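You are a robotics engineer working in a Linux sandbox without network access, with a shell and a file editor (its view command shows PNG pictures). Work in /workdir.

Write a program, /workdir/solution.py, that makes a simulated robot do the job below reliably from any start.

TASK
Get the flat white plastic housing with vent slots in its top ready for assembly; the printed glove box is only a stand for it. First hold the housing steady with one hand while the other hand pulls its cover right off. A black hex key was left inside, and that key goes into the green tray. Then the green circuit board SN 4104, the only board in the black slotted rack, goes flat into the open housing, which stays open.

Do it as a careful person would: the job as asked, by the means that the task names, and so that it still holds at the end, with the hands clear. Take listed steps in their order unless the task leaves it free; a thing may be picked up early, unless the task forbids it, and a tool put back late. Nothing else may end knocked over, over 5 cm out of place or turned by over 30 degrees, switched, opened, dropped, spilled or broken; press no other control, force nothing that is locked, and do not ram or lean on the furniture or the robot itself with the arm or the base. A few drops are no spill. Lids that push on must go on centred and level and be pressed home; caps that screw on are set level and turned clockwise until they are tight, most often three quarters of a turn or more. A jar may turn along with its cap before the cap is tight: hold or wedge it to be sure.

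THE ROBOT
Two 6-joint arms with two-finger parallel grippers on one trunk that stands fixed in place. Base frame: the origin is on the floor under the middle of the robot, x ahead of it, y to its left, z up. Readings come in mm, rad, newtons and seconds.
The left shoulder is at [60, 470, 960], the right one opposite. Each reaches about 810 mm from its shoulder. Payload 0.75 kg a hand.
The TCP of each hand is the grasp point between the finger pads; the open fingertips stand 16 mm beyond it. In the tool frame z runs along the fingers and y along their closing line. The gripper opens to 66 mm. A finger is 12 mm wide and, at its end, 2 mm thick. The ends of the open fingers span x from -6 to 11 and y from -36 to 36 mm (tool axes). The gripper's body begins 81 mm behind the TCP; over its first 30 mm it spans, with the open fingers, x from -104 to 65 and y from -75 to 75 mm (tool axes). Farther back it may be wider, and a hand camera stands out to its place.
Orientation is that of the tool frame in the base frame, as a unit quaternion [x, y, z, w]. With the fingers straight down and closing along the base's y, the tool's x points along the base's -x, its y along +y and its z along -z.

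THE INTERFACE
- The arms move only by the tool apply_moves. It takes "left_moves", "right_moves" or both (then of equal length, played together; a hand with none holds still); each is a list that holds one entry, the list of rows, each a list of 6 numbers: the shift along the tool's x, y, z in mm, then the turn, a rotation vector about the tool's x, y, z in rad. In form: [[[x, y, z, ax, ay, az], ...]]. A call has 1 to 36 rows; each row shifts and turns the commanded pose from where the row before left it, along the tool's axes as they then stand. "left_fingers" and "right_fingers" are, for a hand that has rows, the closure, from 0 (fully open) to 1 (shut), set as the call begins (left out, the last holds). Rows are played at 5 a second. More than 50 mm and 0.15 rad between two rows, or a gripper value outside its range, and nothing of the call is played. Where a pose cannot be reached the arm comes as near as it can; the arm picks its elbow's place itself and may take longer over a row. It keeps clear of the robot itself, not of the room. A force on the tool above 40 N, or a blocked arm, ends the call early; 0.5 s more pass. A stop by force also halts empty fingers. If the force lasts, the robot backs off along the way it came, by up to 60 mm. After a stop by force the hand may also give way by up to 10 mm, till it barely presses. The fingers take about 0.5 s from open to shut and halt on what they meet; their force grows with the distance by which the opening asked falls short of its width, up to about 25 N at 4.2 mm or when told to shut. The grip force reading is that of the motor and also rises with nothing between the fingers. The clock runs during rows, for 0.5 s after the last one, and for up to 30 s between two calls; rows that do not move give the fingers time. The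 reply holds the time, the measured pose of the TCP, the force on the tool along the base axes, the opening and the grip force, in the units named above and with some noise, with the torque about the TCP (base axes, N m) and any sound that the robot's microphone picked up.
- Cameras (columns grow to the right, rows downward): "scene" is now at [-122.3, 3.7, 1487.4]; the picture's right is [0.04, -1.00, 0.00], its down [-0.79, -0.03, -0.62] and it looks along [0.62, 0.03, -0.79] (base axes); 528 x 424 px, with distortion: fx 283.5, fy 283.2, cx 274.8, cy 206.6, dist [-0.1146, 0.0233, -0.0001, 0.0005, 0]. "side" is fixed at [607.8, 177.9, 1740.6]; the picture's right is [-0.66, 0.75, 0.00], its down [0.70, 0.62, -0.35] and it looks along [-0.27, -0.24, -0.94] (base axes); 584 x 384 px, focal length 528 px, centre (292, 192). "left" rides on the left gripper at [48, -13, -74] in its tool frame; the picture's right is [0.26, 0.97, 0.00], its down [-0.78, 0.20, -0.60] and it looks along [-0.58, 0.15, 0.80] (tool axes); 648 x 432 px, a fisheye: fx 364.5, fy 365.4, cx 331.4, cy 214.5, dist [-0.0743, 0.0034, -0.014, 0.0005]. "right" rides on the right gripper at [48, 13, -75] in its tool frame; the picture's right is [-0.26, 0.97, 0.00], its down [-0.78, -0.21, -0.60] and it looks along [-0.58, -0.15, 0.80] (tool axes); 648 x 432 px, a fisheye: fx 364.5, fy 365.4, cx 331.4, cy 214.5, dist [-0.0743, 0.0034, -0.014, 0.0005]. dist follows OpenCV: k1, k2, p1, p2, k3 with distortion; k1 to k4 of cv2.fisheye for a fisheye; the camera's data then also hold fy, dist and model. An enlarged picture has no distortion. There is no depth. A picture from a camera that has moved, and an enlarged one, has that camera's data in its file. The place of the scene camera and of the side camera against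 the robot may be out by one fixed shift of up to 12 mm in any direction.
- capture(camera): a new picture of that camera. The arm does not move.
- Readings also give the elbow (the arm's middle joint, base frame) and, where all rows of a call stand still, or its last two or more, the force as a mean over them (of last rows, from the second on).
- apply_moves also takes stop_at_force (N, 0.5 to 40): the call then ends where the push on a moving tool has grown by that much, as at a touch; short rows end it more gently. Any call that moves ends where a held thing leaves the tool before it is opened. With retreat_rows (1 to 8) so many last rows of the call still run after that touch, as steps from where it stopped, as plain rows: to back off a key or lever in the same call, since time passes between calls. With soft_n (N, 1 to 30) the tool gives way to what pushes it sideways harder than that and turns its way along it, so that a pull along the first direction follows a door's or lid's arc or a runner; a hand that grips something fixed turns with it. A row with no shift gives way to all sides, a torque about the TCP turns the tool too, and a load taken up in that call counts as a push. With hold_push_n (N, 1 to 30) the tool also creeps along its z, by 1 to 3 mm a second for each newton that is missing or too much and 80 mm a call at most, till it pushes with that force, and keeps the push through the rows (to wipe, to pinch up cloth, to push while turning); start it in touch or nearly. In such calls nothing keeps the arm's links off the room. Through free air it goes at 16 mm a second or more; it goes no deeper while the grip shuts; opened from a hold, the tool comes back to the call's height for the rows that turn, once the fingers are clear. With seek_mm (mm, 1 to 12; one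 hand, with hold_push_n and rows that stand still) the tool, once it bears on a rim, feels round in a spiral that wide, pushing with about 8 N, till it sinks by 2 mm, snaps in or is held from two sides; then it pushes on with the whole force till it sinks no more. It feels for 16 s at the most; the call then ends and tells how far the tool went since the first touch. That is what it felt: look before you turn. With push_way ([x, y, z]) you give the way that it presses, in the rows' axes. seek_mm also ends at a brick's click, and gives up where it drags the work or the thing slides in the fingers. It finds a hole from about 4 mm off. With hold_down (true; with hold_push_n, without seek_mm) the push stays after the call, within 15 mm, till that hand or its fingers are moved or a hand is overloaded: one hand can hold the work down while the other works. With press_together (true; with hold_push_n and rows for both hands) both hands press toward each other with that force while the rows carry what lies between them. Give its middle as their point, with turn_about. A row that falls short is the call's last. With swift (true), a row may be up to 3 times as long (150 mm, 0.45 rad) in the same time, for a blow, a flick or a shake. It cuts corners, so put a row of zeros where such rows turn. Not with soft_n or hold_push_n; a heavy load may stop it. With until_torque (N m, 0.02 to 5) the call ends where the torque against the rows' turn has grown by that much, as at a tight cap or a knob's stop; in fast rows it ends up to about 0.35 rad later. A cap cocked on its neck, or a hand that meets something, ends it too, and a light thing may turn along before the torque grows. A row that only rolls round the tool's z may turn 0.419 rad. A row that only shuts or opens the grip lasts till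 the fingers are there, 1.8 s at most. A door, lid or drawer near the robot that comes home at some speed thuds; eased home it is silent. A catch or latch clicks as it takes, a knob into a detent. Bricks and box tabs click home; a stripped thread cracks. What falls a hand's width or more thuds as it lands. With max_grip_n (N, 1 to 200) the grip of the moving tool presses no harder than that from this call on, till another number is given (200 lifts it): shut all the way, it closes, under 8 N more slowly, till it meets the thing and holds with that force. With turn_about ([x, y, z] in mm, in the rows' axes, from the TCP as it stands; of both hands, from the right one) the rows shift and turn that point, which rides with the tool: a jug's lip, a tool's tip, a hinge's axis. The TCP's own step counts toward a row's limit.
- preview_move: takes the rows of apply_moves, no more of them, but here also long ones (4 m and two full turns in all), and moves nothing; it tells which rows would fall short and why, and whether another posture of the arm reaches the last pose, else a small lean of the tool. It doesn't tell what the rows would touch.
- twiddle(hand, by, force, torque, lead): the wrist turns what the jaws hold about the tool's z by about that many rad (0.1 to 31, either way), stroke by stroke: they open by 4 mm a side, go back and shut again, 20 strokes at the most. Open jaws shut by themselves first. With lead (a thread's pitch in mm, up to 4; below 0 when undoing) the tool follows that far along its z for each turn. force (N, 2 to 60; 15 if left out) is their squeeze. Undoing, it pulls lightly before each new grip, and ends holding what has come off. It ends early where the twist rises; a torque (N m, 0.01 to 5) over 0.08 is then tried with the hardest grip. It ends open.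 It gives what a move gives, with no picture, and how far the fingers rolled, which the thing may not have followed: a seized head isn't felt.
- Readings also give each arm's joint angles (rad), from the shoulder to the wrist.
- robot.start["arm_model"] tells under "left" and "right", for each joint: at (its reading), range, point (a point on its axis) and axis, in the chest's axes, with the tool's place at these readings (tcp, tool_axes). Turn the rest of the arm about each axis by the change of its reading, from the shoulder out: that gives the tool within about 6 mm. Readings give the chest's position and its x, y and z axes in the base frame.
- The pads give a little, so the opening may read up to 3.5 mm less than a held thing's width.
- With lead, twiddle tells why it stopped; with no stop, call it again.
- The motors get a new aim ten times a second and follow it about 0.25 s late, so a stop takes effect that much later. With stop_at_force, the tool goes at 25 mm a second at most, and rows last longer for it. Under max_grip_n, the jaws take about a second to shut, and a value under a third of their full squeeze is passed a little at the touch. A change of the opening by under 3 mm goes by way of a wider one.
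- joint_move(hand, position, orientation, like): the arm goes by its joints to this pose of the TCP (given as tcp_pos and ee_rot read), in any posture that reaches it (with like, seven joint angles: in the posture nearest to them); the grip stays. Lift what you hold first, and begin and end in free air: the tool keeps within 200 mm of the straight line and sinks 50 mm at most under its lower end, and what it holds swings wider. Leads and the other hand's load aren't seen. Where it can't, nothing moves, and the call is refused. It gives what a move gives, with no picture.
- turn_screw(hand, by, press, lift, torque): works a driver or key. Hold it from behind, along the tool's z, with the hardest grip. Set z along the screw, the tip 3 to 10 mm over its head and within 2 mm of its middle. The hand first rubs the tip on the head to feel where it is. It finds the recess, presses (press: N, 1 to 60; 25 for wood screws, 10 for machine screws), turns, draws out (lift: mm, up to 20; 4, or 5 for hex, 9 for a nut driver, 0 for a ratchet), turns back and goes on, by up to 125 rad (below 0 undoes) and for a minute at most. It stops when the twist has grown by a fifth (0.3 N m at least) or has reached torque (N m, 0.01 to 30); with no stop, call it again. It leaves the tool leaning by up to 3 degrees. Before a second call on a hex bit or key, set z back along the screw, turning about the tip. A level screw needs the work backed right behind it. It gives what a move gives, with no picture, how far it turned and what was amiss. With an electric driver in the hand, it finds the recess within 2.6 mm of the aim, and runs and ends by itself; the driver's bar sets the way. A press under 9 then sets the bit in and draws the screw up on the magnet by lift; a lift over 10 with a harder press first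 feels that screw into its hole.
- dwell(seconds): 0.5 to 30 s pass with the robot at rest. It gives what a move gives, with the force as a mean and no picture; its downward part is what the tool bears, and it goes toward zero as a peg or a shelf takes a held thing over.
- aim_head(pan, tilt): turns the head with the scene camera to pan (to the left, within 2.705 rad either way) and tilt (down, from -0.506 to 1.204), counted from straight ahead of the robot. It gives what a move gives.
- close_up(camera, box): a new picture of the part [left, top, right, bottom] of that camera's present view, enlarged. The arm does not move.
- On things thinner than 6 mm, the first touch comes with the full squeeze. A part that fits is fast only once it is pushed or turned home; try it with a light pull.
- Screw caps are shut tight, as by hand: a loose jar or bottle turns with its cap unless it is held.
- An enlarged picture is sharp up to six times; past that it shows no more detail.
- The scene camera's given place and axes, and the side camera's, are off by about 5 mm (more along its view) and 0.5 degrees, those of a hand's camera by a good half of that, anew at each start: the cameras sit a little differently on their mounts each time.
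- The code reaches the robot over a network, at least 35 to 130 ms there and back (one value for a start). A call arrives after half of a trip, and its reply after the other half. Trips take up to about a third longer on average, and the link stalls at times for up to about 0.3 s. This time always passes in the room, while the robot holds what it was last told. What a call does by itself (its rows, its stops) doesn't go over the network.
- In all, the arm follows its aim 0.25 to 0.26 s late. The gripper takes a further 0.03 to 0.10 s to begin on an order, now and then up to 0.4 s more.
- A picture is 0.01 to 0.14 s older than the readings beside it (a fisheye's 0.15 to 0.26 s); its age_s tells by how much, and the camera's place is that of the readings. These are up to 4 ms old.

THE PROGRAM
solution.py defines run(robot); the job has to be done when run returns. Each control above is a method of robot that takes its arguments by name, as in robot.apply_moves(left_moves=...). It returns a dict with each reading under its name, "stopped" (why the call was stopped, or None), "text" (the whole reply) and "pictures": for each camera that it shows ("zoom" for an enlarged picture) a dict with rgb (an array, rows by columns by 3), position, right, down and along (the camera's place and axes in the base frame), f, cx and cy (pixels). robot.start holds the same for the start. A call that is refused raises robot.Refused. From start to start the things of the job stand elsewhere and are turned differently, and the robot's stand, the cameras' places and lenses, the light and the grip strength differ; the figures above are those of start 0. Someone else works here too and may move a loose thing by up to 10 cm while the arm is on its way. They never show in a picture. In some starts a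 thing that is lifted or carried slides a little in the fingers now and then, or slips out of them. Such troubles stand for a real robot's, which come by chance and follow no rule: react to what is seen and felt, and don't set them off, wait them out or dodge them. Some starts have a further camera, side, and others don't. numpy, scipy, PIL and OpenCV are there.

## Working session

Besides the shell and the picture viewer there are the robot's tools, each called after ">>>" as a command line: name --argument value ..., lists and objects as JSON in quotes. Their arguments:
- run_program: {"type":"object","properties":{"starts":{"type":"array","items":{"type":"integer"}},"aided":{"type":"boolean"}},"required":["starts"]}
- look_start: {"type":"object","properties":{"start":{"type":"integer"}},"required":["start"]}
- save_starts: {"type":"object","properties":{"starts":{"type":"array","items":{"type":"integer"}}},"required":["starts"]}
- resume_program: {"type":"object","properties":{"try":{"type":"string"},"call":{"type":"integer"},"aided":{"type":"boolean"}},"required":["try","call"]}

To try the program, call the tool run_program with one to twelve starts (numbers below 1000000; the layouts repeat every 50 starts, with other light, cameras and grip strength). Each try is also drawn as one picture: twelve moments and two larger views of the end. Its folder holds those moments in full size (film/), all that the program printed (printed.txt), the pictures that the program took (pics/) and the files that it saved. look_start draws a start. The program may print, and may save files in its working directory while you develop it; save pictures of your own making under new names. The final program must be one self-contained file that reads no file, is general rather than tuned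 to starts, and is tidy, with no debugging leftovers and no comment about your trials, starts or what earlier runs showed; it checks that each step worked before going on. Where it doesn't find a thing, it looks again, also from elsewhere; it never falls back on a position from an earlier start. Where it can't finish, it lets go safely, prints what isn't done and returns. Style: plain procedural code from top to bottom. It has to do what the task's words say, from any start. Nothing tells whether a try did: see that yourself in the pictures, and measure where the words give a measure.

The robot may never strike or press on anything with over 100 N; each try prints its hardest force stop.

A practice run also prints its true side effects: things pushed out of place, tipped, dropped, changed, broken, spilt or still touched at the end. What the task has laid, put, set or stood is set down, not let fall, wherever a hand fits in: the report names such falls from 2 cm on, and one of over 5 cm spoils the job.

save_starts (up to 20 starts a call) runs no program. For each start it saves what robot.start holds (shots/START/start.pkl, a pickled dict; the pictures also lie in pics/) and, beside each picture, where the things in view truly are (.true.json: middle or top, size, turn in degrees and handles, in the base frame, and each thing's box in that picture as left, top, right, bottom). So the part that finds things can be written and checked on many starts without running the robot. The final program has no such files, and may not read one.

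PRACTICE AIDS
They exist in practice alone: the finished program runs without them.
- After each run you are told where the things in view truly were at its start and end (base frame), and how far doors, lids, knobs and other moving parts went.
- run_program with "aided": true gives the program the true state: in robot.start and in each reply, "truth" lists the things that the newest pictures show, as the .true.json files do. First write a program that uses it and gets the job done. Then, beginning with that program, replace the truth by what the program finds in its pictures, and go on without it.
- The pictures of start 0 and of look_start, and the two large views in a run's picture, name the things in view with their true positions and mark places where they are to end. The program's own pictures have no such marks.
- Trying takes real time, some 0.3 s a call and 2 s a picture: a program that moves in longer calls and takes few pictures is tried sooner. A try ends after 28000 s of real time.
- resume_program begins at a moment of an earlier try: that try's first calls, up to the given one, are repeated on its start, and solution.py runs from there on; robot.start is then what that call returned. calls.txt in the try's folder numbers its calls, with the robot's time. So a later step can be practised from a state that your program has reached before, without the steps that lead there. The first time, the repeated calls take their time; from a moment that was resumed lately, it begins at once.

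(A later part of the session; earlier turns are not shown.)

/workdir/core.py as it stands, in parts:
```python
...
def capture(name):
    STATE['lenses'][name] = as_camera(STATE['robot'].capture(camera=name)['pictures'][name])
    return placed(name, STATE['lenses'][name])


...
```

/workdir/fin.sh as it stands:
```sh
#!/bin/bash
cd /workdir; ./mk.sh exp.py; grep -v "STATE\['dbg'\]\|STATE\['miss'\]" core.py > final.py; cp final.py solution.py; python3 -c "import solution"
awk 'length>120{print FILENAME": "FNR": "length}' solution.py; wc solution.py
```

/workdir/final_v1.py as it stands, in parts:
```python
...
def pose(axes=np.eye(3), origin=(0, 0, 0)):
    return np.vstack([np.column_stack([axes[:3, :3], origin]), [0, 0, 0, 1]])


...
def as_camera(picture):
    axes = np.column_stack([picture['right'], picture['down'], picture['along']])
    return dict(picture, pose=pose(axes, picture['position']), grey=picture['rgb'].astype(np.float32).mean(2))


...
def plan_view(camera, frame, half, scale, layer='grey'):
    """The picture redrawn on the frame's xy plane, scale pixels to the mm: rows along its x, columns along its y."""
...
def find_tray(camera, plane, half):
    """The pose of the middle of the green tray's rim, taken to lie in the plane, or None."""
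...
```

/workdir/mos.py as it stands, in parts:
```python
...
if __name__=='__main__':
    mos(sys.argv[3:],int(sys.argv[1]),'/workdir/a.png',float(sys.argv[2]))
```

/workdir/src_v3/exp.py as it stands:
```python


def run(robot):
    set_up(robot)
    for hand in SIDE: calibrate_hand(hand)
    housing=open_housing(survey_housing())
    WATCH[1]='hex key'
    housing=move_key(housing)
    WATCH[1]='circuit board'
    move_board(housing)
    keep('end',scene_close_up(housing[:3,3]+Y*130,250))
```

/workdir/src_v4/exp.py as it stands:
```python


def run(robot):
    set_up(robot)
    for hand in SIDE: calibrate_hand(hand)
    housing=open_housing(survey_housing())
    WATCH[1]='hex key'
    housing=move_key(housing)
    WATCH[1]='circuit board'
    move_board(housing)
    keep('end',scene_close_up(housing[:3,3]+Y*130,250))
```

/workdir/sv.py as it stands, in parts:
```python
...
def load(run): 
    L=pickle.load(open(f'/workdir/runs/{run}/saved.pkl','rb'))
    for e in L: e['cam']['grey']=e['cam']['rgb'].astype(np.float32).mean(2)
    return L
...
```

```bash
cd /workdir && cat final_v1.py | sed -n 1460,1900p; cat runs/042_start126/printed.txt; cat src/dev.py; cat src/exp4.py
```

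```text
        if tray is None:
            park('left')
            tray = survey_tray(housing)
        elif norm(tray[:3, 3] - guess[:3, 3]) < 35:
            break
    return tray, camera


def tray_floor(tray):
    return shifted(tray, Z * (TRAY_FLOOR - TRAY_HEIGHT))


def key_laying(key, grip, tray, housing):
    """The hand's easiest pose for laying the key in the tray, ready for turning it over where that is due."""
    middle = np.append(at(key, KEY_MIDDLE)[:2], grip[2, 3] - lowest_corner(grip))
    boxes, options = obstacles(housing, tray, CLEARANCE) + tray_boxes(tray), []
    for angle in range(-180, 180, 10):
        laid = pose(turn(Z, angle), tray_floor(tray)[:3, 3]) @ pose(origin=-middle)
        cost = (strain('left', laid @ grip, shifted(laid @ grip, Z * 130)) / 10) ** 2 + abs(angle) / 4
        cost += 15 * intrusion(at(laid @ grip, hand_points(18)), boxes)
        cost += upside_down(key) * (min(turning_grip(laid @ key, boxes)[0], 100) - 40 * (laid @ key)[1, 0])
        options.append((cost, laid @ grip))
    return min(options, key=itemgetter(0))[1]


def carry_key(key, grip, tray, housing):
    """Brings the held key to just above the tray, wherever that now is. Returns its pose and the hand's for laying."""
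    lay = key_laying(key, grip, tray, housing)
    lowest = [*at(key, KEY_MIDDLE)[:2], at(key, KEY_LINE)[:, 2].min() - 2.5]
    load = at(inv(grip), lowest + 50 * compass(12))
    stand = housing_boxes(housing, tray, CLEARANCE) + housing_boxes(STATE['home'], tray, CLEARANCE)[1:]
    hover = shifted(lay, Z * (TRAY_HEIGHT - TRAY_FLOOR + CLEARANCE))
    arrived = carry('left', hover, load, stand + tray_boxes(tray, CLEARANCE - 1))
    if not holds_key() or arrived and green_around(capture('left'), tray_floor(tray)[:3, 3], 55):
        return tray, lay
    seen, _ = look_at_tray(lay, tray, housing, load)
    move('left', shifted(hover, seen[:3, 3] - tray[:3, 3]), 15)
    return seen, shifted(lay, seen[:3, 3] - tray[:3, 3])


def release_key():
    STATE['key_fell'] = not holds_key()
    shift_hand('left', Z)
    set_fingers('left', 18)
    shift_hand('left', Z * 60, 10)
    set_fingers('left', OPENING, 2)


def place_key(key, grip, tray, housing):
    """Sets the held key down in the middle of the tray. Tells whether it then shows there as it should lie."""
    tray, lay = carry_key(key, grip, tray, housing)
    if holds_key():
        move('left', shifted(lay, Z * 14), 6, 5)
    if not holds_key():
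        return False
    lower_onto('left', lay, 14)
    release_key()
    tray, camera = look_at_tray(lay, tray, housing, NOTHING)
    return key_is_laid(find_key(camera, tray_floor(tray), 60), tray)


def turning_poses(held, tray, azimuth):
    """The way of the hand, rolled half round, that stands the key on its short arm and lets it tip on backward."""
    axes = pointing(azimuth, 17) @ held[:3, :3]
    steepest, length = np.degrees(np.arcsin(axes[2, 0])), (inv(held)[:3, 3] - KEY_LINE[-1])[0]
    foot = at(pose(turn(Z, azimuth), tray_floor(tray)[:3, 3]), [44, 0, 2.5]) - axes[:, 1] * KEY_MIDDLE[1]
    return [pose(pointing(azimuth, pitch), foot - turn(Z, azimuth) @ turn(Y, slope) @ X * length)
            for slope, pitch in ((steepest, 17), (steepest - 15, 22), (steepest - 32, 35), (20, 52), (7, 62))]


def turn_key_over(key, grip, tray):
    """Lays the held key in the tray on its other face."""
    held = inv(grip) @ key
    ways = [turning_poses(held, tray, azimuth) for azimuth in (-90, -75, -105, -60)]
    standing, *sinking = min(ways, key=lambda way: strain('left', shifted(way[0], Z * 100), *way))
    travel('left', shifted(standing, Z * 30), load=at(held, KEY_LINE), step=15)
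    move('left', shifted(standing, Z * 6), 6, 3)
    for frame in sinking:
        press_to('left', frame, 5)
    release_key()


def key_is_laid(key, tray):
    return (key is not None and not STATE['key_fell'] and lies_flat(key) and not upside_down(key)
            and np.abs(at(inv(tray) @ key, KEY_LINE)[:, :2]).max() < TRAY_HALF)


def move_key():
    """Takes the key to the tray from wherever it lies. Tells whether it is there.

    A key that fell into the tray is set down anew, and one that fell on its other face is turned back.
    """
    housing = survey_open_housing()
    tray = survey_tray(housing)
    key = look_for_key(housing, tray)
    STATE.setdefault('key_face', key[2, 2])
    if key_is_laid(key, tray):
        return True
    boxes = obstacles(housing, key, -3) + tray_boxes(tray)
    cost, grip, width = turning_grip(key, boxes)
    if cost < 70:
        if pick_key(key, grip, width, housing):
            turn_key_over(key, grip, tray)
        return False
    cost, grip, width = key_grip(key, boxes, key_grips(upside_down(key)))
    if cost > 250:
        raise RuntimeError('the key lies where the hand cannot grip it')
    return pick_key(key, grip, width, housing) and place_key(key, grip, tray, housing)


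# ---------------------------------------------------------------- the circuit board

# Tall parts to grip: their middle, the fingers' azimuth, the span and how doubtful the grip is.
BOARD_GRIPS = (((30, 12), 0, 23.0, 0), ((36, 12), 0, 23.0, 3), ((20.8, 12), 90, 35.5, 0), ((10, 3.3), 0, 26.5, 25))
BOARD_PARTS = [(pose(), *part) for part in (
    (21.5, 38.5, 0.5, 23.5, 14), (3, 19, 7.5, 16.5, 8), (4.5, 21.5, -10, -2, 8), (33, 46, -40, -19, 9),
    (8, 16, 32, 40, 11), (31, 39, 39, 47, 11), (11, 19, -50, -42, 11), (-46, -15, -39, 35, 4))]
BOARD_CORNERS = np.array([[x * BOARD_DEPTH, y * BOARD_WIDTH, -BOARD_THICKNESS] for x in (-1, 1) for y in (-1, 1)])
FINGER_ROOM = 12


def rack_level():
    return STATE['top'] + BENCH_Z + RACK_HEIGHT


def points_in_rack(points, board, rack):
    """How many points lie under the rack's top, not straight over the board, and where the picture shows black."""
    under = at(inv(board), points)
    under = under - np.outer(under[:, 2] / board[2, 2], board[2, :3])
    beside = np.any(np.abs(under[:, :2]) > [BOARD_DEPTH - 2, BOARD_WIDTH - 2], axis=1)
    black = map_coordinates(rack['black'], project(rack, points).T[::-1], order=0)
    return np.sum(beside & black & (points[:, 2] < rack_level() + 8))


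def way_up(grip):
    """The most upright way that leads between the fingers."""
    return unit(Z - grip[2, 1] * grip[:3, 1])


def laid_board(hand, housing, flip, slope):
    """The board's pose on the housing's floor; with a slope, the edge far from the hand's shoulder is raised."""
    outward = unit((housing[:3, 3] - shoulder(hand)) * [1, 1, 0])
    middle = housing[:3, 3] - outward * (1.5 + norm(BOARD_CORNERS[0]) * (1 - np.cos(np.radians(slope))))
    board = pose(turn(np.cross(outward, Z), slope) @ housing[:3, :3] @ turn(Z, flip), middle)
    return shifted(board, Z * (housing[2, 3] + FLOOR_Z - at(board, BOARD_CORNERS)[:, 2].min()))


def board_holds():
    """The ways to hold the board by its tall parts: the hand's pose on it, the span and how doubtful it is."""
    for middle, azimuth, span, doubt in BOARD_GRIPS:
        for back in (0, 180):
            for pitch in (65, 75, 60, 55, 85, 51, 47, 95, 105, 115, 125, 132):
                axes = pointing(azimuth + back, pitch, 180)
                hold = pose(axes, [*middle, 1.5 + lowest_corner(axes)])
                points = at(hold, np.vstack([hand_points(span + part * FINGER_ROOM) for part in (0.1, 0.5, 1.2)]))
                if not any(intrusion(points + off * turn(Z, azimuth)[:, 0], BOARD_PARTS) for off in (-2.5, 0, 2.5)):
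                    yield hold, span, doubt + ((pitch - 70) / 6) ** 2


def taking_cost(hand, grip, span, board, rack, housing):
    """How hard it is to reach the grip, and how near the hand comes to the things round the board."""
    way = [shifted(grip, way_up(grip) * height) for height in (0, 18)]
    points = np.vstack([at(frame, hand_points(span + FINGER_ROOM)) for frame in way])
    return ((strain(hand, *way, shifted(grip, Z * 110)) / 12) ** 2 + 25 * STATE['failed_grips'].count((hand, span))
            + 15 * intrusion(points, obstacles(housing, board, 3)) + 25 * points_in_rack(points, board, rack))


def plan_board(board, rack, housing):
    """The easiest way to take and lay the board: its cost, the hand, its pose on the board, span, flip and slope."""
    best, boxes = (np.inf,), housing_boxes(housing, housing)
    for (hold, span, doubt), hand in product(board_holds(), SIDE):
        taking = doubt + taking_cost(hand, board @ hold, span, board, rack, housing)
        for flip, slope in product((0, 180), range(0, 19, 3)) if taking < best[0] else ():
            laying = laid_board(hand, housing, flip, slope) @ hold
            cost = taking + 5 * slope + (strain(hand, laying, shifted(laying, Z * 40)) / 10) ** 2
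            if cost < best[0] and not intrusion(at(laying, hand_points(span + 2)), boxes):
                cost += 15 * np.abs(solve(hand, laying) - solve(hand, board @ hold)).max()
                best = (cost, hand, hold, span, flip, slope) if cost < best[0] else best
    if best[0] == np.inf:
        raise RuntimeError('the board is out of reach')
    return best


def look_at_board(hand, hold, guess):
    """The board's pose as the hand sees it when turned for the hold."""
    half, headings = 120, range(-8, 9, 4)
    for _ in range(4):
        floor = max(guess[2, 3] + 40, STATE['top']) - (hand_points() @ (guess @ hold)[2, :3]).min()
        go_to_view(hand, guess @ hold, guess[:3, 3], floor)
        seen = find_board(close_up(hand, guess[:3, 3], half), guess, half, (-25, 0, 25), headings)
        if seen is None:
            half, headings = 200, range(0, 360, 8)
            continue
        seen = levelled(seen) if tilt(seen) < 5 else seen
        if norm(rotvec(seen @ inv(guess))) < 0.15 and norm((seen - guess)[:3, 3]) < 25:
            return seen
        guess, half, headings = seen, 120, range(-8, 9, 4)
    raise RuntimeError(f'the {hand} camera does not find the board')


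def board_close_by(hand, expected, stiffness=FREE):
    """The pose of a board that is in the hand or just under it, or None."""
    return find_board(close_up(hand, expected[:3, 3], 85), expected, 105, (0,), range(-8, 9, 4), stiffness)


def holds_board(hand, span):
    return 12 < opening(hand) < span + 4


def pick_board(hand, hold, span, board, housing):
    """Lifts the board, after a look from close by and from above the rack. Tells whether the hand holds it."""
    hover = shifted(board @ hold, way_up(board @ hold) * 18 + Z * 22)
    points = at(hover, hand_points())
    rise = max(rack_level() + 15 - points[:, 2].min(), rise_over(points, housing_boxes(housing, board, 8)))
    travel(hand, shifted(hover, Z * rise), OPENING)
    seen = board_close_by(hand, board, HARDLY_TURNED * 10)
    if seen is None:
        return False
    set_fingers(hand, span + FINGER_ROOM, 2)
    grip, up = seen @ hold, way_up(seen @ hold)
    for height in np.arange(12 + 15 * (rise // 15), 0, -15):
        above = shifted(grip, up * 18 + Z * height)
        move(hand, above)
        if norm(tip(hand) - above[:3, 3]) > 8:
            return False
    move(hand, shifted(grip, up * 18), 8, 1.5)
    if press_to(hand, shifted(grip, up * 1.5), 4) and lag(hand) @ up > -2.5:
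        nudge(hand, -2 * up)
    if (tip(hand) - grip[:3, 3]) @ up < 5:
        set_fingers(hand, 0)
    if not holds_board(hand, span):
        set_fingers(hand, span + FINGER_ROOM)
        shift_hand(hand, up * 20, 8)
        return False
    shift_hand(hand, Z * 12, 4)
    shift_hand(hand, Z * max(30, STATE['top'] + 16 - tip(hand)[2]), 10)
    return holds_board(hand, span)


def carry_board(hand, hold, span, target):
    travel(hand, target, load=at(inv(hold), BOARD_CORNERS), step=15, headroom=9)
    if not holds_board(hand, span):
        raise RuntimeError('the board has slipped out of the hand')


def lower_board(hand, hold, span, laid):
    """Lowers the held board to the pose laid. Tells whether it got past the rim; if not, it is lifted again."""
    carry_board(hand, hold, span, shifted(laid @ hold, Z * 40))
    seen = board_close_by(hand, hand_pose(hand) @ inv(hold))
    target = laid @ (hold if seen is None else inv(seen) @ hand_pose(hand))
    move(hand, shifted(target, Z * 34), 8, 1.2)
    press_to(hand, shifted(target, Z * 16), 4)
    if lag(hand)[2] > -4.5 and lower_onto(hand, target, 8) < 10:
        return True
    shift_hand(hand, Z * 30, 8)
    return False


def place_board(hand, hold, span, flip, slope):
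    """Sets the held board down in the housing, whose place is checked from beside it first, and lets go."""
    for _ in range(3):
        if SIDE[hand] * (STATE['housing'][1, 3] - tip(hand)[1]) < 190:
            laying = laid_board(hand, STATE['housing'], flip, 0) @ hold
            carry_board(hand, hold, span, shifted(laying, [0, -240 * SIDE[hand], 45]))
        if lower_board(hand, hold, span, laid_board(hand, survey_open_housing(), flip, slope)):
            set_fingers(hand, opening(hand) + 9)
            shift_hand(hand, Z * 50, 8)
            return
    raise RuntimeError("the board does not get past the housing's rim")


def lies_flat_in(board, housing):
    return tilt(board) < 5 and norm(board[:3, 3] - at(housing, Z * FLOOR_Z)) < 18


def move_board():
    """Lays the board into the housing from wherever it lies. Tells whether it lies flat there."""
    housing = survey_open_housing()
    board, rack = survey_board(housing)
    if lies_flat_in(board, housing):
        return True
    looked = None
    for _ in range(3):
        cost, hand, hold, span, flip, slope = plan_board(board, rack, housing)
        if hand == looked:
            break
        if looked:
            park(looked)
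        if not attempt(look_into_housing, hand, laid_board(hand, housing, flip, 0) @ hold, housing):
            look_into_housing(hand, laid_board(hand, housing, flip, slope) @ hold, housing)
        board, looked = look_at_board(hand, hold, board), hand
    if cost > 500:
        raise RuntimeError('the board lies where no hand can grip it')
    STATE['failed_grips'].append((hand, span))
    if not pick_board(hand, hold, span, board, housing):
        return False
    STATE['failed_grips'].pop()
    place_board(hand, hold, span, flip, slope)
    park(hand)
    housing = survey_open_housing()
    return lies_flat_in(survey_board(housing)[0], housing)


# ---------------------------------------------------------------- the job

def let_go(hand):
    """Sets down what the hand still holds, and takes the hand away."""
    if ARMS[hand]['closure'] == 1 and opening(hand) > 1.5:
        while lag(hand)[2] > -3.5 or not ARMS[hand]['loaded']:
            if tip(hand)[2] < STATE['top'] + BENCH_Z or not nudge(hand, -3 * Z):
                break
        set_fingers(hand, min(opening(hand) + 12, OPENING))
        shift_hand(hand, Z * 50, 10)
    park(hand)


def attempt(step, *arguments):
    """Runs a step. Tells whether it worked."""
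    try:
        return step(*arguments)
    except (RuntimeError, ValueError, STATE['robot'].Refused) as trouble:
        print(f'Trouble: {trouble}.')
        return False


def run(robot):
    set_up(robot)
    for hand in SIDE:
        attempt(check_camera, hand)
    steps = [(open_housing, 3, 'take the cover off'), (move_key, 9, 'put the key into the tray'),
             (move_board, 6, 'lay the board into the housing')]
    for index, (step, tries, _) in enumerate(steps):
        for _ in range(tries):
            done = attempt(step)
            for hand in SIDE:
                attempt(let_go, hand)
            if done:
                break
        else:
            print('Not done:', ', '.join(task for _, _, task in steps[index:]) + '.')
            return
    print('Done: the cover is off, the key is in the tray and the board lies in the housing.')
Trouble: the left hand has lost what it held.
Trouble: the left hand has lost what it held.
Trouble: the left hand has lost what it held.
Trouble: the right camera does not find the board.
Trouble: the right camera does not find the board.
Trouble: the right hand has lost what it held.
Done: the cover is off, the key is in the tray and the board lies in the housing.


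import sys, pickle, traceback, time
np.set_printoptions(precision=1,suppress=True,linewidth=220)
TRUTH={}; SAVED=[]; SHOWN={}
def upd(r):
    for t in r.get('truth',[]): TRUTH[t['name']]=t
SHORT={'board housing':'H','housing cover':'C','hex key':'K','circuit board':'B','pass tray':'T','board rack':'R','box of nitrile gloves':'G'}
def tr():
    out=[]
    for n,t in TRUTH.items():
        if 'centre' not in t: continue
        v=np.array([*t['centre'],t.get('yaw') or 0.,t.get('tilt') or 0.],float)
        if n not in SHOWN and n not in SHORT: SHOWN[n]=v
        if n not in SHOWN or np.abs(v-SHOWN[n]).max()>1.5:
            SHOWN[n]=v; out.append(f"{SHORT.get(n,n)}{[int(a) for a in v[:3]]}/{v[3]:.0f}/{v[4]:.0f}")
    return ' '.join(out)
def fmt(T): return None if T is None else f'{T[:3,3]} h{np.degrees(np.arctan2(T[1,0],T[0,0])):.1f} t{tilt(T):.1f}'
class Spy:
    def __init__(s,r): s.r=r; s.start=r.start; s.Refused=r.Refused; s.n=0; upd(r.start)
    def __getattr__(s,name):
        def f(**k):
            r=getattr(s.r,name)(**k); s.n+=1; upd(r)
            if name in('capture','close_up'): print(f'#{s.n}',name,k)
            return r
        return f
_drive=drive
JL=[]
def drive(hand,path,width=None,pressing=False,rest=1,**k):
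    q0=read_joints(hand); o0=ARMS[hand]['order'].copy()
    ok=_drive(hand,path,width,pressing,rest,**k); r=STATE['reply']
    span=norm(at(read_pose(hand),-WRIST_TO_TIP)-shoulder(hand))
    print(f"#{STATE['robot'].n} {r['time_s']:.0f}s {hand[0]}{'P' if pressing else ''} n{len(path)} {tip(hand).round()} lag{forward(hand,ARMS[hand]['aim'])[:3,3]-read_pose(hand)[:3,3]} d{span:.0f} F{norm(r[hand+'_force']):.0f} op{opening(hand)}".replace('. ',' ').replace('.]',']'),tr(),*[l for l in r['text'].splitlines() if l.startswith('heard')],('STOP '+r['stopped'] if r['stopped'] else '')[:90],'REACH' if 'out of reach' in r['text'] else '')
    JL.append(dict(hand=hand,raw=np.delete(r[hand+'_joint angles'],2),q0=q0,o0=o0,q=read_joints(hand),o=ARMS[hand]['order'].copy(),aim=ARMS[hand]['aim'].copy(),way=ARMS[hand]['way'].copy(),n=len(path),p=pressing,ok=ok))
    return ok
def keep(tag,camera,**k):
    SAVED.append(dict(tag=tag,cam={a:b for a,b in camera.items() if a!='grey'},truth=dict(TRUTH),hands={h:hand_pose(h) for h in ARMS},errors={h:ARMS[h]['errors'] for h in ARMS},top=STATE.get('top'),**k))
def _wrap(name):
    f=globals()[name]
    def g(camera,*a,**k):
        r=f(camera,*a,**k)
        if camera is not None:
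            T=r if isinstance(r,np.ndarray) and r.shape==(4,4) else None
            if name=='find_rim': T=r[1]; STATE['dbg']=round(float(r[0]),1)
            if name=='find_fallen_key' and r: T=min(r,key=itemgetter(0))[1]; STATE['miss']=[round(float(m),2) for m,_ in r]
            if name=='bench_room': keep(name,camera,args=a); return r
            print('  ',len(SAVED),name,fmt(T) if T is not None else r,str((STATE.pop('dbg',''),STATE.pop('miss','')))[:60].replace('np.float32','').replace('np.float64',''),tr()); keep(name,camera,seen=T,args=a,result=r)
        return r
    globals()[name]=g
for _n in [n for n in list(globals()) if (n.startswith('find_') or n in('fit_key','bench_room','green_around')) and n not in ('find_slot_ends',)]: _wrap(_n)
def _note(name,show=lambda r:r):
    f=globals()[name]
    def g(*a,**k):
        if show is None: print('==',name)
        r=f(*a,**k)
        if show: print('  =',name,show(r))
        return r
    g.__name__=name
    globals()[name]=g
for _n in ('open_housing','hold_housing','pull_cover','lay_cover','move_key','pick_key','place_key','turn_key_over','move_board','pick_board','lower_board'): _note(_n,None)
_note("calibrate_mount"); _note('plan_board',lambda r:(round(r[0]),r[1],r[2][:3,2],*r[3:]));  _note('choose_cover_spot')
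_calibrate=calibrate
def calibrate(hand,seen,known):
    _calibrate(hand,seen,known); e=ARMS[hand]['errors']
    print('  = calibrate',hand,(seen-known)[:3,3],np.degrees(rotvec(seen@inv(known))),'->',np.degrees(e[:6]),e[6:])
_run=run
def run(robot):
    out=sys.stdout; sys.stdout=open('log.txt','w'); t=time.time()
    try: _run(Spy(robot))
    except Exception: traceback.print_exc(file=sys.stdout); print(traceback.format_exc()[-150:],file=out)
    finally:
        print('real time',time.time()-t); sys.stdout.close(); sys.stdout=out; pickle.dump(SAVED,open('saved.pkl','wb')); pickle.dump(JL,open('jl.pkl','wb'))
        print(*[l.strip()[:110] for l in open('log.txt') if l.startswith(('Trouble','Not done','Done'))],sep='\n')
_pick_key=pick_key
def pick_key(key,grip,width,housing):
    print('  = grip',at(inv(key),grip[:3,3]),grip[:3,2],width); return _pick_key(key,grip,width,housing)

PLAN=['drop','flip','drop','drop']
_place_key=place_key
def place_key(key, grip, tray, housing):
    if not STATE.get('todrop'): return _place_key(key, grip, tray, housing)
    STATE['todrop']=False; rng=STATE['rng']
    y=rng.choice([50,62,75,90,105,120,tray[1,3]-housing[1,3]-72,tray[1,3]-housing[1,3]-95])
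    part=y/(tray[1,3]-housing[1,3]); p=(1-part)*housing[:3,3]+part*tray[:3,3]+[rng.uniform(-15,15),0,0]
    p[2]=STATE['top']+(7 if y<125 else -25 if y<165 else -55)
    middle=at(key,KEY_MIDDLE); now=np.degrees(np.arctan2(grip[1,2],grip[0,2]))
    t=pose(turn(Z,-90-now+rng.uniform(-35,35)),p)@shifted(grip,-middle)
    travel('left',t,load=at(inv(grip)@key,KEY_LINE),headroom=9)
    set_fingers('left',20); shift_hand('left',Z*40); capture('left'); print('Trouble? DROP',round(y),tr())
    STATE['dropped']=True
    return False
def run(robot):
    set_up(robot); STATE['rng']=np.random.default_rng(int(abs(robot.start['left_tcp_pos'][0])*1000))
    [check_camera(h) for h in SIDE]
    for _ in range(2):
        done=attempt(open_housing)
        for hand in SIDE: attempt(let_go,hand)
        if done: break
    for what in PLAN:
        if what=='drop': STATE.update(todrop=True,key_fell=True)
        else: STATE['key_face']*=-1
        for n in range(7):
            done=attempt(move_key)
            for hand in SIDE: attempt(let_go,hand)
            if done: break
        k=TRUTH['hex key']
        print('Done' if done else 'Not done',what,n+1,k['centre'],k['tilt'],STATE.get('key_face'))
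        if not done: return
```

```bash
cd /workdir && cat > an46.py <<'E'
import json,glob,numpy as np,cv2,sys
import final_v1 as S
d=sys.argv[1]
calls={}
for l in open(d+'/calls.txt'):
    p=l.split()
    try: calls[int(p[0].strip(':#'))]=l.strip()
    except: pass
for f in sorted(glob.glob(d+'/pics/*_zoom.json')):
    j=json.load(open(f)); 
    rgb=cv2.imread(f.replace('.json','.png'))[...,::-1]
    j['rgb']=rgb
    cam=S.as_camera(j)
    n=int(f.split('/')[-1][:3])
    pos=np.array(j['position'])
    t=None
    if pos[2]>1400:
        try: t=S.find_tray(cam,S.pose(origin=[450,150,820]),400)
        except Exception as e: t=None
        print(n,calls.get(n),pos.round(),None if t is None else t[:3,3].round())
E
python3 an46.py runs/042_start126; head -5 runs/042_start126/calls.txt
```

```text
13 13 17.7 s capture [-115.    6. 1497.] None
16 16 25.6 s apply_moves [-115.   13. 1499.] None
29 29 41.7 s apply_moves [-115.   11. 1499.] None
32 32 45.3 s apply_moves [-115.   12. 1499.] None
82 82 118.4 s apply_moves [-126.   46. 1499.] [531. 403. 820.]
85 85 124.4 s apply_moves [-128.   55. 1504.] [532. 404. 820.]
129 129 222.8 s apply_moves [-1.150e+02  1.000e+00  1.498e+03] None
132 132 224.6 s close_up [-115.    9. 1498.] None
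135 135 229.3 s close_up [-127.   44. 1497.] [530. 403. 820.]
158 158 275.1 s apply_moves [-115.    2. 1498.] None
161 161 276.9 s close_up [-127.   45. 1498.] [530. 403. 820.]
190 190 336.4 s apply_moves [-115.    2. 1498.] None
193 193 344.2 s apply_moves [-127.   45. 1497.] [530. 403. 820.]
228 228 413.2 s apply_moves [-114.    2. 1498.] None
231 231 416.8 s close_up [-127.   45. 1497.] [542. 482. 820.]
257 257 453.9 s close_up [-115.    2. 1498.] None
260 260 459.4 s apply_moves [-127.   45. 1498.] [542. 483. 820.]
330 330 581.7 s close_up [-115.    2. 1498.] None
333 333 588.6 s apply_moves [-126.   45. 1498.] [542. 483. 820.]
408 408 715.7 s apply_moves [-114.    2. 1498.] None
411 411 717.9 s close_up [-127.   45. 1498.] [541. 483. 820.]
480 480 847.7 s apply_moves [-115.    2. 1498.] None
483 483 855.9 s apply_moves [-127.   45. 1498.] [539. 480. 820.]
531 531 928.6 s capture [-115.    2. 1498.] None
534 534 939.1 s close_up [-127.   45. 1498.] [542. 480. 820.]
572 572 1107.0 s close_up [-115.    2. 1498.] None
575 575 1110.6 s close_up [-117.    8. 1495.] None
578 578 1113.0 s close_up [-121.  -34. 1498.] None
596 596 1155.4 s apply_moves [-116.   14. 1498.] None
599 599 1165.2 s apply_moves [-117.    7. 1496.] None
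602 602 1167.0 s close_up [-121.  -33. 1498.] None
620 620 1207.0 s apply_moves [-115.   14. 1499.] None
623 623 1211.2 s apply_moves [-117.    7. 1495.] None
626 626 1215.7 s apply_moves [-121.  -34. 1498.] None
650 650 1290.5 s apply_moves [-116.   14. 1498.] None
653 653 1295.9 s capture [-117.    7. 1495.] None
656 656 1303.0 s close_up [-121.  -34. 1498.] None
678 None [-115.   14. 1499.] None
689 None [-115.    7. 1498.] None
702 None [-115.    8. 1498.] None
714 None [-115.    8. 1498.] None
717 None [-117.    8. 1496.] None
1 4.5 s apply_moves
2 5.6 s apply_moves
3 5.7 s capture
4 11.7 s apply_moves
5 12.8 s apply_moves
```

```bash
cd /workdir && sed -n 175,232p runs/042_start126/calls.txt | tr '\n' ';'; python3 - <<'E'
import cv2,numpy as np
ims=[]
for n in ['193_zoom','196_zoom','198_zoom','201_zoom','203_zoom','205_zoom','210_zoom','223_left','231_zoom']:
    im=cv2.imread(f'/workdir/runs/042_start126/pics/{n}.png'); im=cv2.resize(im,(520,int(520*im.shape[0]/im.shape[1])))
    c=np.zeros((520,520,3),np.uint8); c[:min(520,im.shape[0])]=im[:520]; cv2.putText(c,n,(5,20),0,0.7,(0,0,255),2); ims.append(c)
cv2.imwrite('/workdir/a.png',np.vstack([np.hstack(ims[i:i+3]) for i in (0,3,6)]))
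E
```

```text
175 301.4 s close_up;176 310.6 s apply_moves;177 314.9 s apply_moves;178 316.1 s apply_moves;179 316.2 s close_up;180 317.6 s apply_moves;181 319.2 s apply_moves;182 321.4 s apply_moves;183 323.0 s apply_moves;184 324.1 s apply_moves;185 325.1 s apply_moves;186 326.1 s apply_moves;187 327.2 s apply_moves;188 330.2 s apply_moves;189 332.3 s apply_moves;190 336.4 s apply_moves;191 336.6 s capture;192 338.7 s apply_moves;193 344.2 s apply_moves;194 345.7 s aim_head;195 345.8 s capture;196 346.0 s close_up;197 349.7 s aim_head;198 349.8 s capture;199 349.9 s close_up;200 358.0 s apply_moves;201 359.2 s apply_moves;202 359.3 s close_up;203 362.9 s apply_moves;204 363.0 s close_up;205 364.9 s apply_moves;206 365.1 s close_up;207 368.1 s apply_moves;208 368.3 s close_up;209 370.2 s apply_moves;210 370.3 s close_up;211 373.2 s apply_moves;212 373.3 s close_up;213 375.2 s apply_moves;214 375.3 s close_up;215 384.4 s apply_moves;216 388.9 s apply_moves;217 390.5 s apply_moves;218 390.6 s close_up;219 392.4 s apply_moves;220 398.1 s apply_moves;221 399.5 s aim_head;222 399.7 s capture;223 399.9 s close_up;224 403.7 s aim_head;225 403.8 s capture;226 404.0 s close_up;227 412.0 s apply_moves;228 413.2 s apply_moves;229 413.3 s close_up;230 416.7 s apply_moves;231 416.8 s close_up;232 418.7 s apply_moves;
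```

View /workdir/a.png

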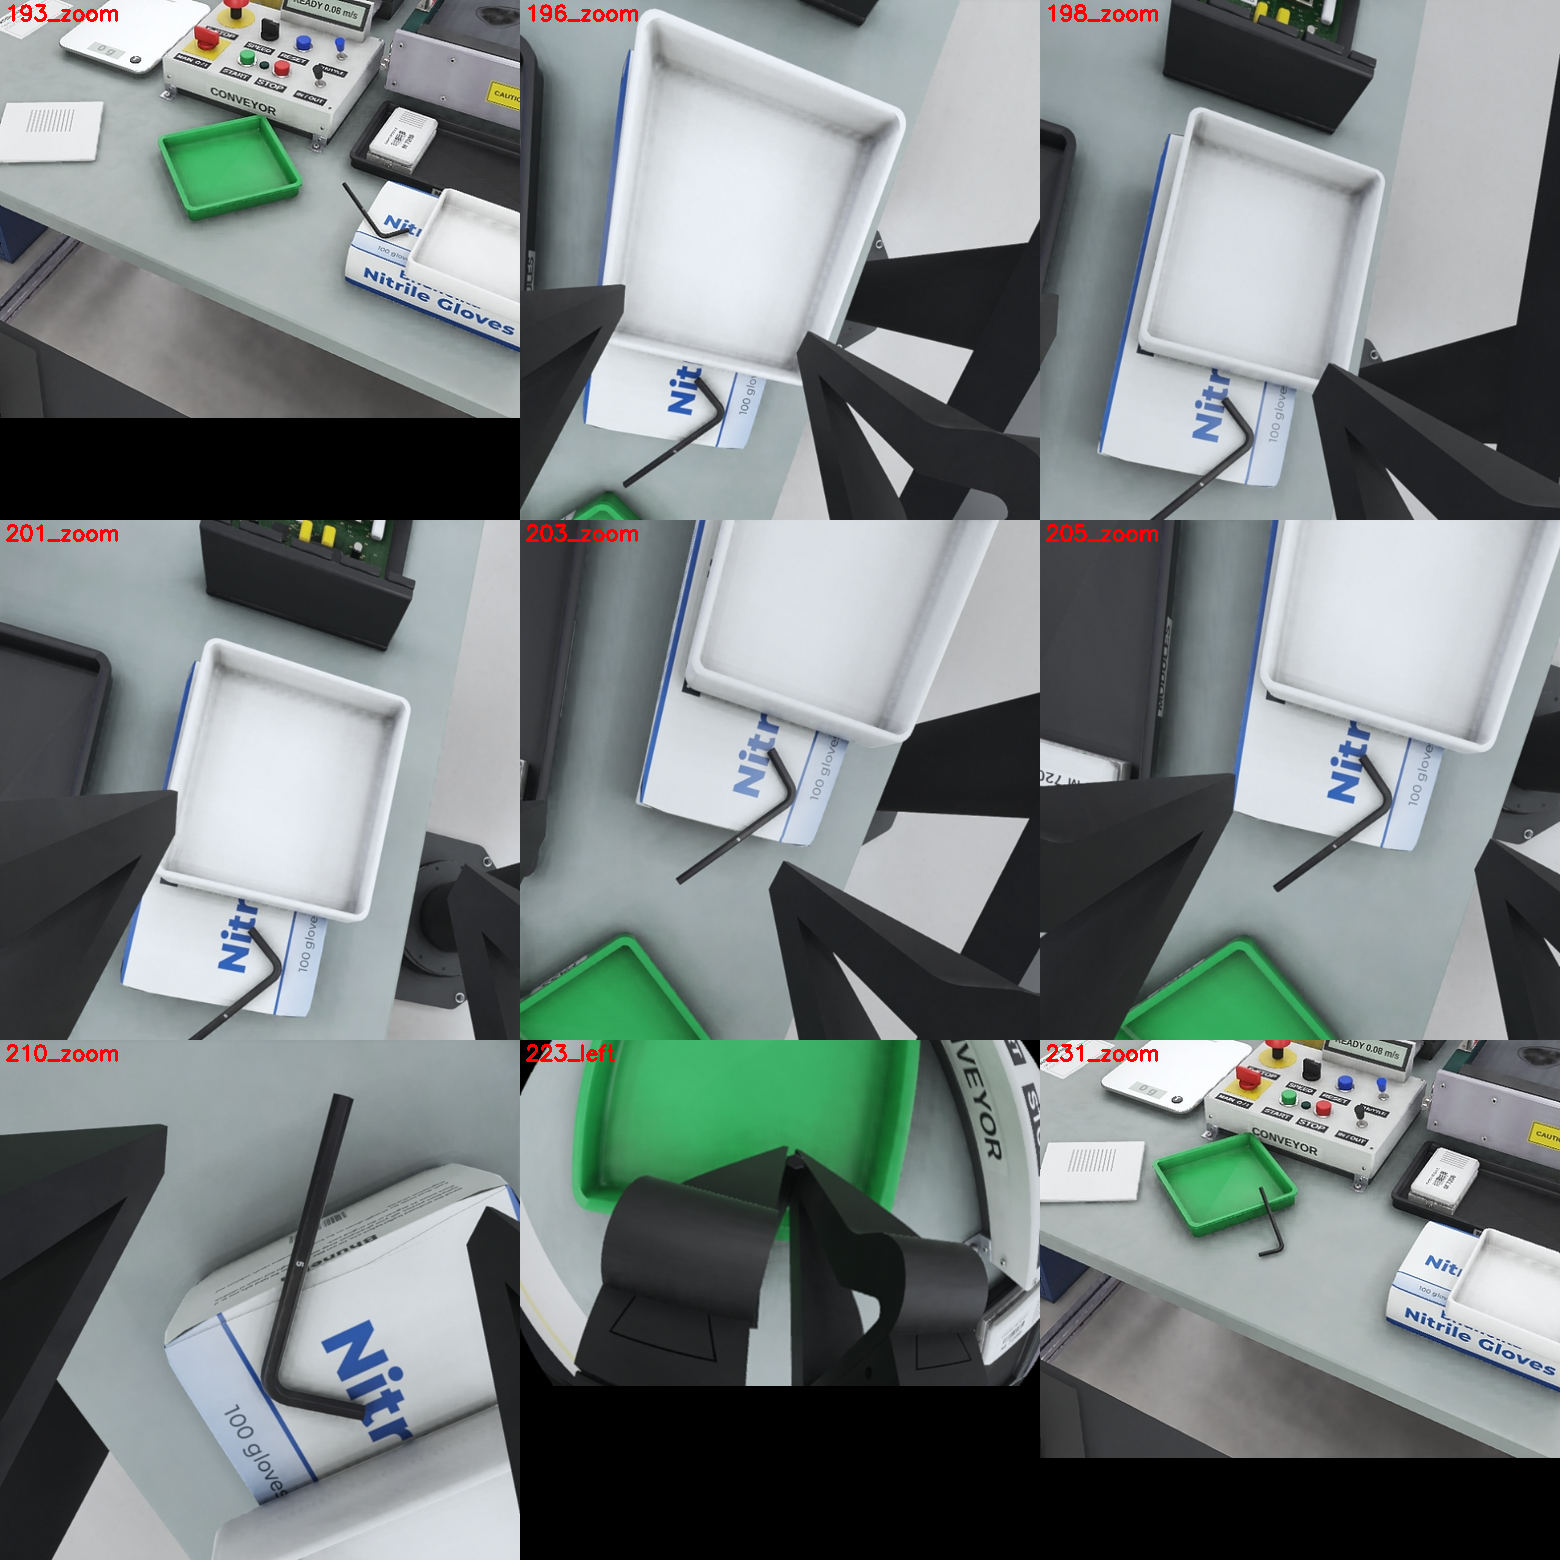

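```bash
cd /workdir && cat runs/042_start126/pics/223_left.json; echo; cat runs/042_start126/pics/210_zoom.json; echo; sed -n 205,250p runs/042_start126/calls.txt | tr '\n' ';'; python3 - <<'E'
import json,glob,numpy as np,cv2,sys
sys.path.insert(0,'/workdir')
import final_v1 as S
d='/workdir/runs/042_start126/pics/'
for n in ['223_left']:
    j=json.load(open(d+n+'.json')); j['rgb']=cv2.imread(d+n+'.png')[...,::-1]
    cam=S.as_camera(j)
    v=S.plan_view(cam,S.pose(origin=[530,403,820]),200,2,'rgb')
    cv2.circle(v,(400,400),5,(255,0,0),2)
    cv2.imwrite('/workdir/a.png',np.hstack([v[::-1,::-1,::-1],cv2.resize(j['rgb'][...,::-1],(1200,800))]))
E
```

```text
{"position": [542.5, 455.4, 939.2], "right": [0.9038, -0.4279, -0.0038], "down": [-0.4081, -0.8645, 0.2934], "along": [-0.1289, -0.2636, -0.956], "f": 364.5, "cx": 331.4, "cy": 214.5, "fy": 365.4, "dist": [-0.0743, 0.0034, -0.014, 0.0005], "model": "fisheye", "age_s": 0.219}
{"position": [504.5, 246.1, 1009.0], "right": [0.9042, -0.427, -0.004], "down": [-0.4108, -0.8721, 0.266], "along": [-0.1171, -0.2389, -0.964], "f": 619.6, "cx": 403.6, "cy": 297.1, "age_s": 0.213}
205 364.9 s apply_moves;206 365.1 s close_up;207 368.1 s apply_moves;208 368.3 s close_up;209 370.2 s apply_moves;210 370.3 s close_up;211 373.2 s apply_moves;212 373.3 s close_up;213 375.2 s apply_moves;214 375.3 s close_up;215 384.4 s apply_moves;216 388.9 s apply_moves;217 390.5 s apply_moves;218 390.6 s close_up;219 392.4 s apply_moves;220 398.1 s apply_moves;221 399.5 s aim_head;222 399.7 s capture;223 399.9 s close_up;224 403.7 s aim_head;225 403.8 s capture;226 404.0 s close_up;227 412.0 s apply_moves;228 413.2 s apply_moves;229 413.3 s close_up;230 416.7 s apply_moves;231 416.8 s close_up;232 418.7 s apply_moves;233 418.9 s close_up;234 421.7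 s apply_moves;235 421.9 s close_up;236 423.7 s apply_moves;237 423.9 s close_up;238 426.8 s apply_moves;239 427.1 s close_up;240 429.0 s apply_moves;241 429.1 s close_up;242 434.8 s apply_moves;243 434.9 s close_up;244 437.9 s apply_moves;245 438.0 s close_up;246 439.9 s apply_moves;247 440.1 s close_up;248 442.9 s apply_moves;249 443.1 s close_up;250 445.0 s apply_moves;
```

View /workdir/a.png

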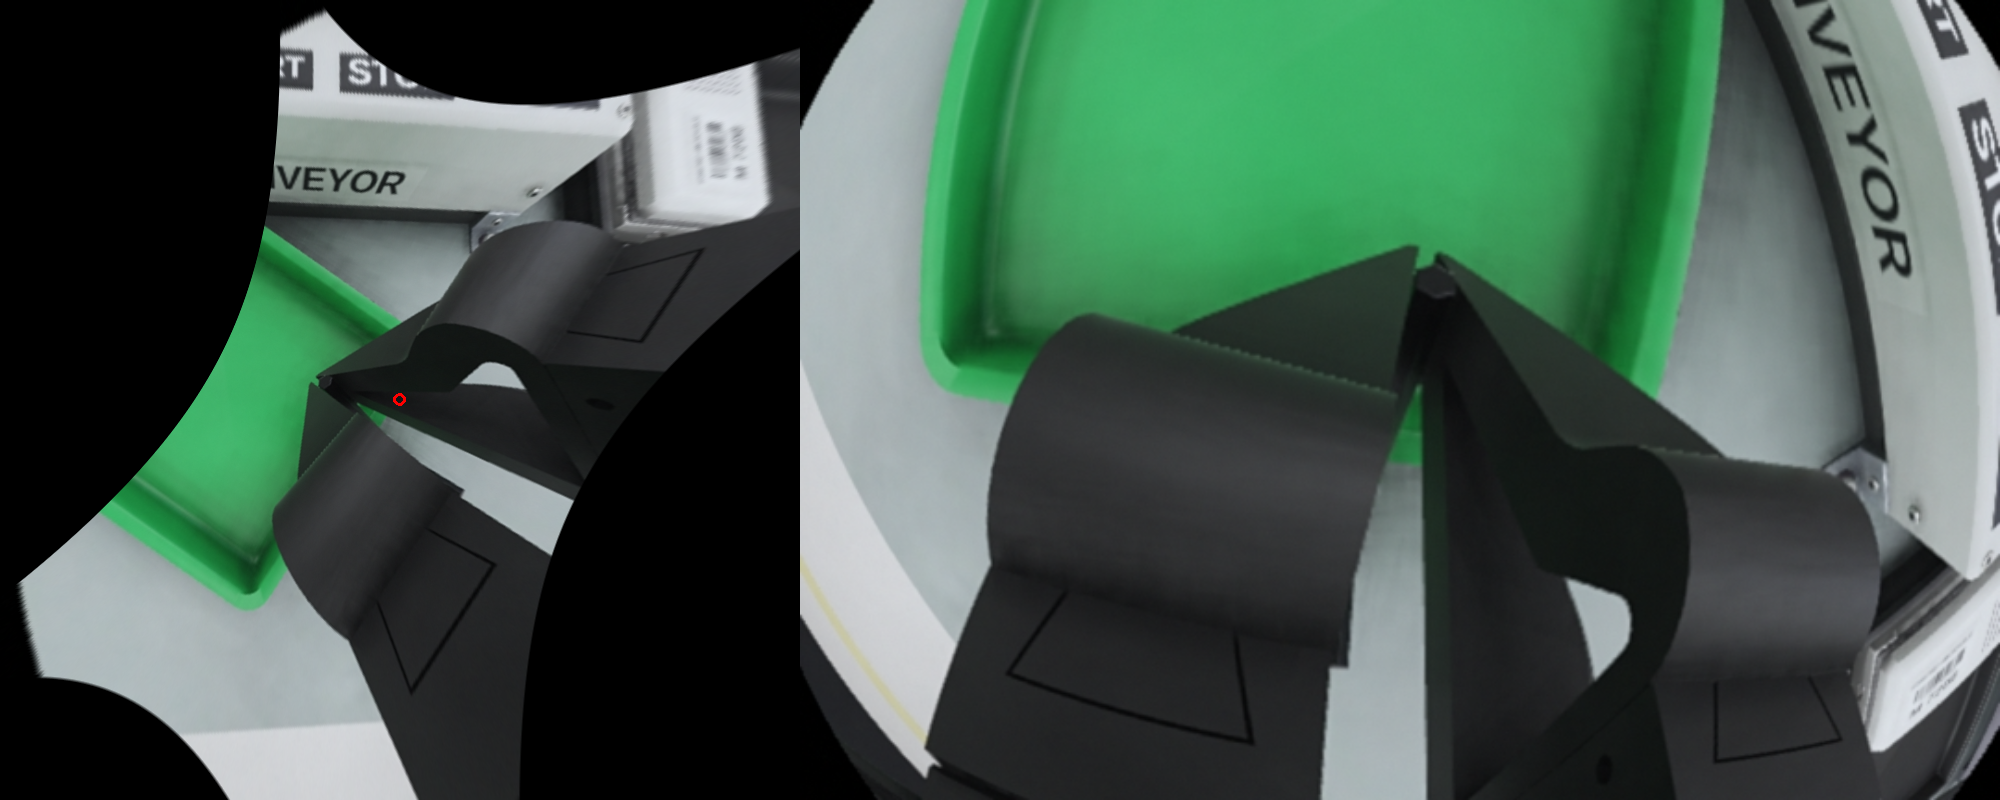

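```bash
cd /workdir && cat > solution.py <<'E'
def run(robot):
    s=robot.start
    print(s.get('left_tcp_pos'),s.get('left_opening'),s.get('left_finger_force'))
    for cam in ('left','scene'):
        r=robot.capture(camera=cam)
        for t in r.get('truth',[]):
            if t['name'] in ('hex key','pass tray'): print(cam,{k:v for k,v in t.items() if k in('name','centre','yaw','tilt','size')})
E
```

```text
(no output)
```

>>> resume_program --try "042_start126" --call 189 --aided true

```text
start 126: the program ran to its end; ended at 330 s after 2 calls; force stops 0; side effects: hex key was dropped, not set down; picture: runs/044_start126/film.png
truly, at the start (base frame, mm): board housing middle [490.0, 95.0, 880.0], turned -90.0 degrees; green pass tray top [526.0, 406.0, 804.0], turned 48.0 degrees; circuit board middle [493.0, -176.0, 814.0], turned 1.0 degrees; near housing well top [490.0, 95.0, 870.0], turned -90.0 degrees; housing cover middle [490.0, 95.0, 897.0], turned -90.0 degrees; board rack middle [490.0, -175.0, 830.0], turned -90.0 degrees; box of nitrile gloves middle [490.0, 95.0, 833.0], turned -90.0 degrees; pass tray middle [526.0, 406.0, 812.0], turned 48.0 degrees; belt direction switch middle [678.0, 350.0, 886.0], turned to -25.0 degrees (shut -25.0, open 25.0)
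truly, at the end (base frame, mm): board housing middle [473.0, 63.0, 880.0], turned -89.0 degrees; hex key middle [536.0, 294.0, 802.0], turned -32.0 degrees; green pass tray top [526.0, 406.0, 804.0], turned 48.0 degrees; circuit board middle [493.0, -176.0, 814.0], turned 1.0 degrees; near housing well top [473.0, 63.0, 870.0], turned -89.0 degrees; box of nitrile gloves middle [489.0, 93.0, 833.0], turned -90.0 degrees; radio module middle [682.0, 220.0, 819.0], turned -2.0 degrees; pass tray middle [526.0, 406.0, 812.0], turned 48.0 degrees; belt direction switch middle [678.0, 350.0, 886.0], turned to -25.0 degrees (shut -25.0, open 25.0); parts tray middle [682.0, 125.0, 811.0], turned -90.0 degrees; belt stop button middle [690.0, 410.0, 868.0], slid to -0.0 (shut 0.0, open 4.0); shuttle switch middle [753.0, 350.0, 886.0], turned to -25.0 degrees (shut -25.0, open 25.0); belt start button middle [690.0, 465.0, 868.0], slid to -0.0 (shut 0.0, open 4.0); belt speed dial middle [762.0, 465.0, 872.0], turned to 90.0 degrees (shut 0.0, open 180.0); main switch middle [695.0, 535.0, 874.0], turned to 90.0 degrees (shut 0.0, open 90.0); board rack middle [490.0, -175.0, 830.0], turned -90.0 degrees
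truly, parts that move: belt direction switch turns from -25 (shut) to 25 (open) degrees: -25 at the start, -25 to -25 on the way, -25 at the end; shuttle switch turns from -25 (shut) to 25 (open) degrees: -25 at the start, -25 to -25 on the way, -25 at the end; belt stop button slides from 0 (shut) to 4 (open) mm: -0 at the start, -0 to -0 on the way, -0 at the end; belt start button slides from 0 (shut) to 4 (open) mm: -0 at the start, -0 to -0 on the way, -0 at the end; reset button slides from 0 (shut) to 4 (open) mm: -0 at the start, -0 to -0 on the way, -0 at the end; belt speed dial turns from 0 (shut) to 180 (open) degrees: 90 at the start, 90 to 90 on the way, 90 at the end; firmware button slides from 0 (shut) to 4 (open) mm: -0 at the start, -0 to -0 on the way, -0 at the end; main switch turns from 0 (shut) to 90 (open) degrees: 90 at the start, 90 to 90 on the way, 90 at the end
[499.1, 228.0, 900.9] 0.0 3.5
left {'name': 'hex key', 'centre': [536.0, 294.0, 802.0], 'size': [95.0, 36.0, 5.0], 'yaw': -32.0, 'tilt': 0}
left {'name': 'pass tray', 'centre': [526.0, 406.0, 812.0], 'size': [145.0, 150.0, 25.0], 'yaw': 48.0, 'tilt': 0}
scene {'name': 'hex key', 'centre': [536.0, 294.0, 802.0], 'size': [95.0, 36.0, 5.0], 'yaw': -32.0, 'tilt': 0}
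scene {'name': 'pass tray', 'centre': [526.0, 406.0, 812.0], 'size': [145.0, 150.0, 25.0], 'yaw': 48.0, 'tilt': 0}
```

```bash
cd /workdir && ./fin.sh && cmp solution.py final_v1.py; grep -H "green_around" runs/*/log.txt | sed -E 's/runs\///; s/\/log.txt://' | grep -oE "^[0-9]+_start[0-9]+|green_around \w+|K\[[^ ]+ [^ ]+ [^ ]+" | paste -s -d' ' | sed -E 's/ ([0-9]+_start)/\n\1/g' | awk '{print}' | tail -150
```

```text
 1801 11647 88558 solution.py
033_start12 green_around True
033_start25 green_around True
033_start42 green_around True
033_start51 green_around False
033_start7 green_around True
033_start79 green_around True
033_start94 green_around True
033_start98 green_around True
036_start105 green_around False
036_start108 green_around True
036_start109 green_around True
036_start110 green_around True
036_start111 green_around False
036_start115 green_around True
036_start116 green_around True
036_start117 green_around True
036_start119 green_around False
036_start120 green_around True
036_start121 green_around True
037_start23 green_around True
037_start23 green_around True
037_start23 green_around True
037_start23 green_around True
037_start23 green_around True
037_start23 green_around True
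037_start24 green_around True
037_start30 green_around True
037_start30 green_around True
038_start23 green_around True
038_start23 green_around True
038_start23 green_around False
038_start27 green_around True
038_start27 green_around True
038_start27 green_around True
038_start27 green_around True
038_start28 green_around True
038_start28 green_around True
038_start28 green_around False
038_start34 green_around True
038_start35 green_around True
038_start35 green_around True
038_start35 green_around True
038_start35 green_around True
038_start36 green_around True
038_start36 green_around True
038_start36 green_around True
039_start27 green_around True
039_start28 green_around True
039_start28 green_around True
039_start28 green_around False
039_start38 green_around True
039_start38 green_around True
039_start38 green_around True
039_start38 green_around True
039_start38 green_around True
039_start38 green_around True
039_start38 green_around True
039_start40 green_around True
039_start40 green_around True
039_start40 green_around True
039_start41 green_around True
040_start27 green_around True
040_start27 green_around True
040_start27 green_around True
040_start34 green_around True
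040_start34 green_around True
040_start34 green_around True
040_start34 green_around True
040_start38 green_around True
040_start38 green_around True
040_start38 green_around True
040_start38 green_around True
040_start38 green_around True
040_start43 green_around True
040_start43 green_around True
040_start45 green_around True
040_start45 green_around True
041_start123 green_around False
041_start124 green_around False
041_start127 green_around True
041_start128 green_around True
041_start130 green_around True
041_start133 green_around True
041_start134 green_around True
041_start135 green_around False
041_start136 green_around False
041_start138 green_around True
041_start140 green_around True
041_start141 green_around False
043_start126 green_around True
```

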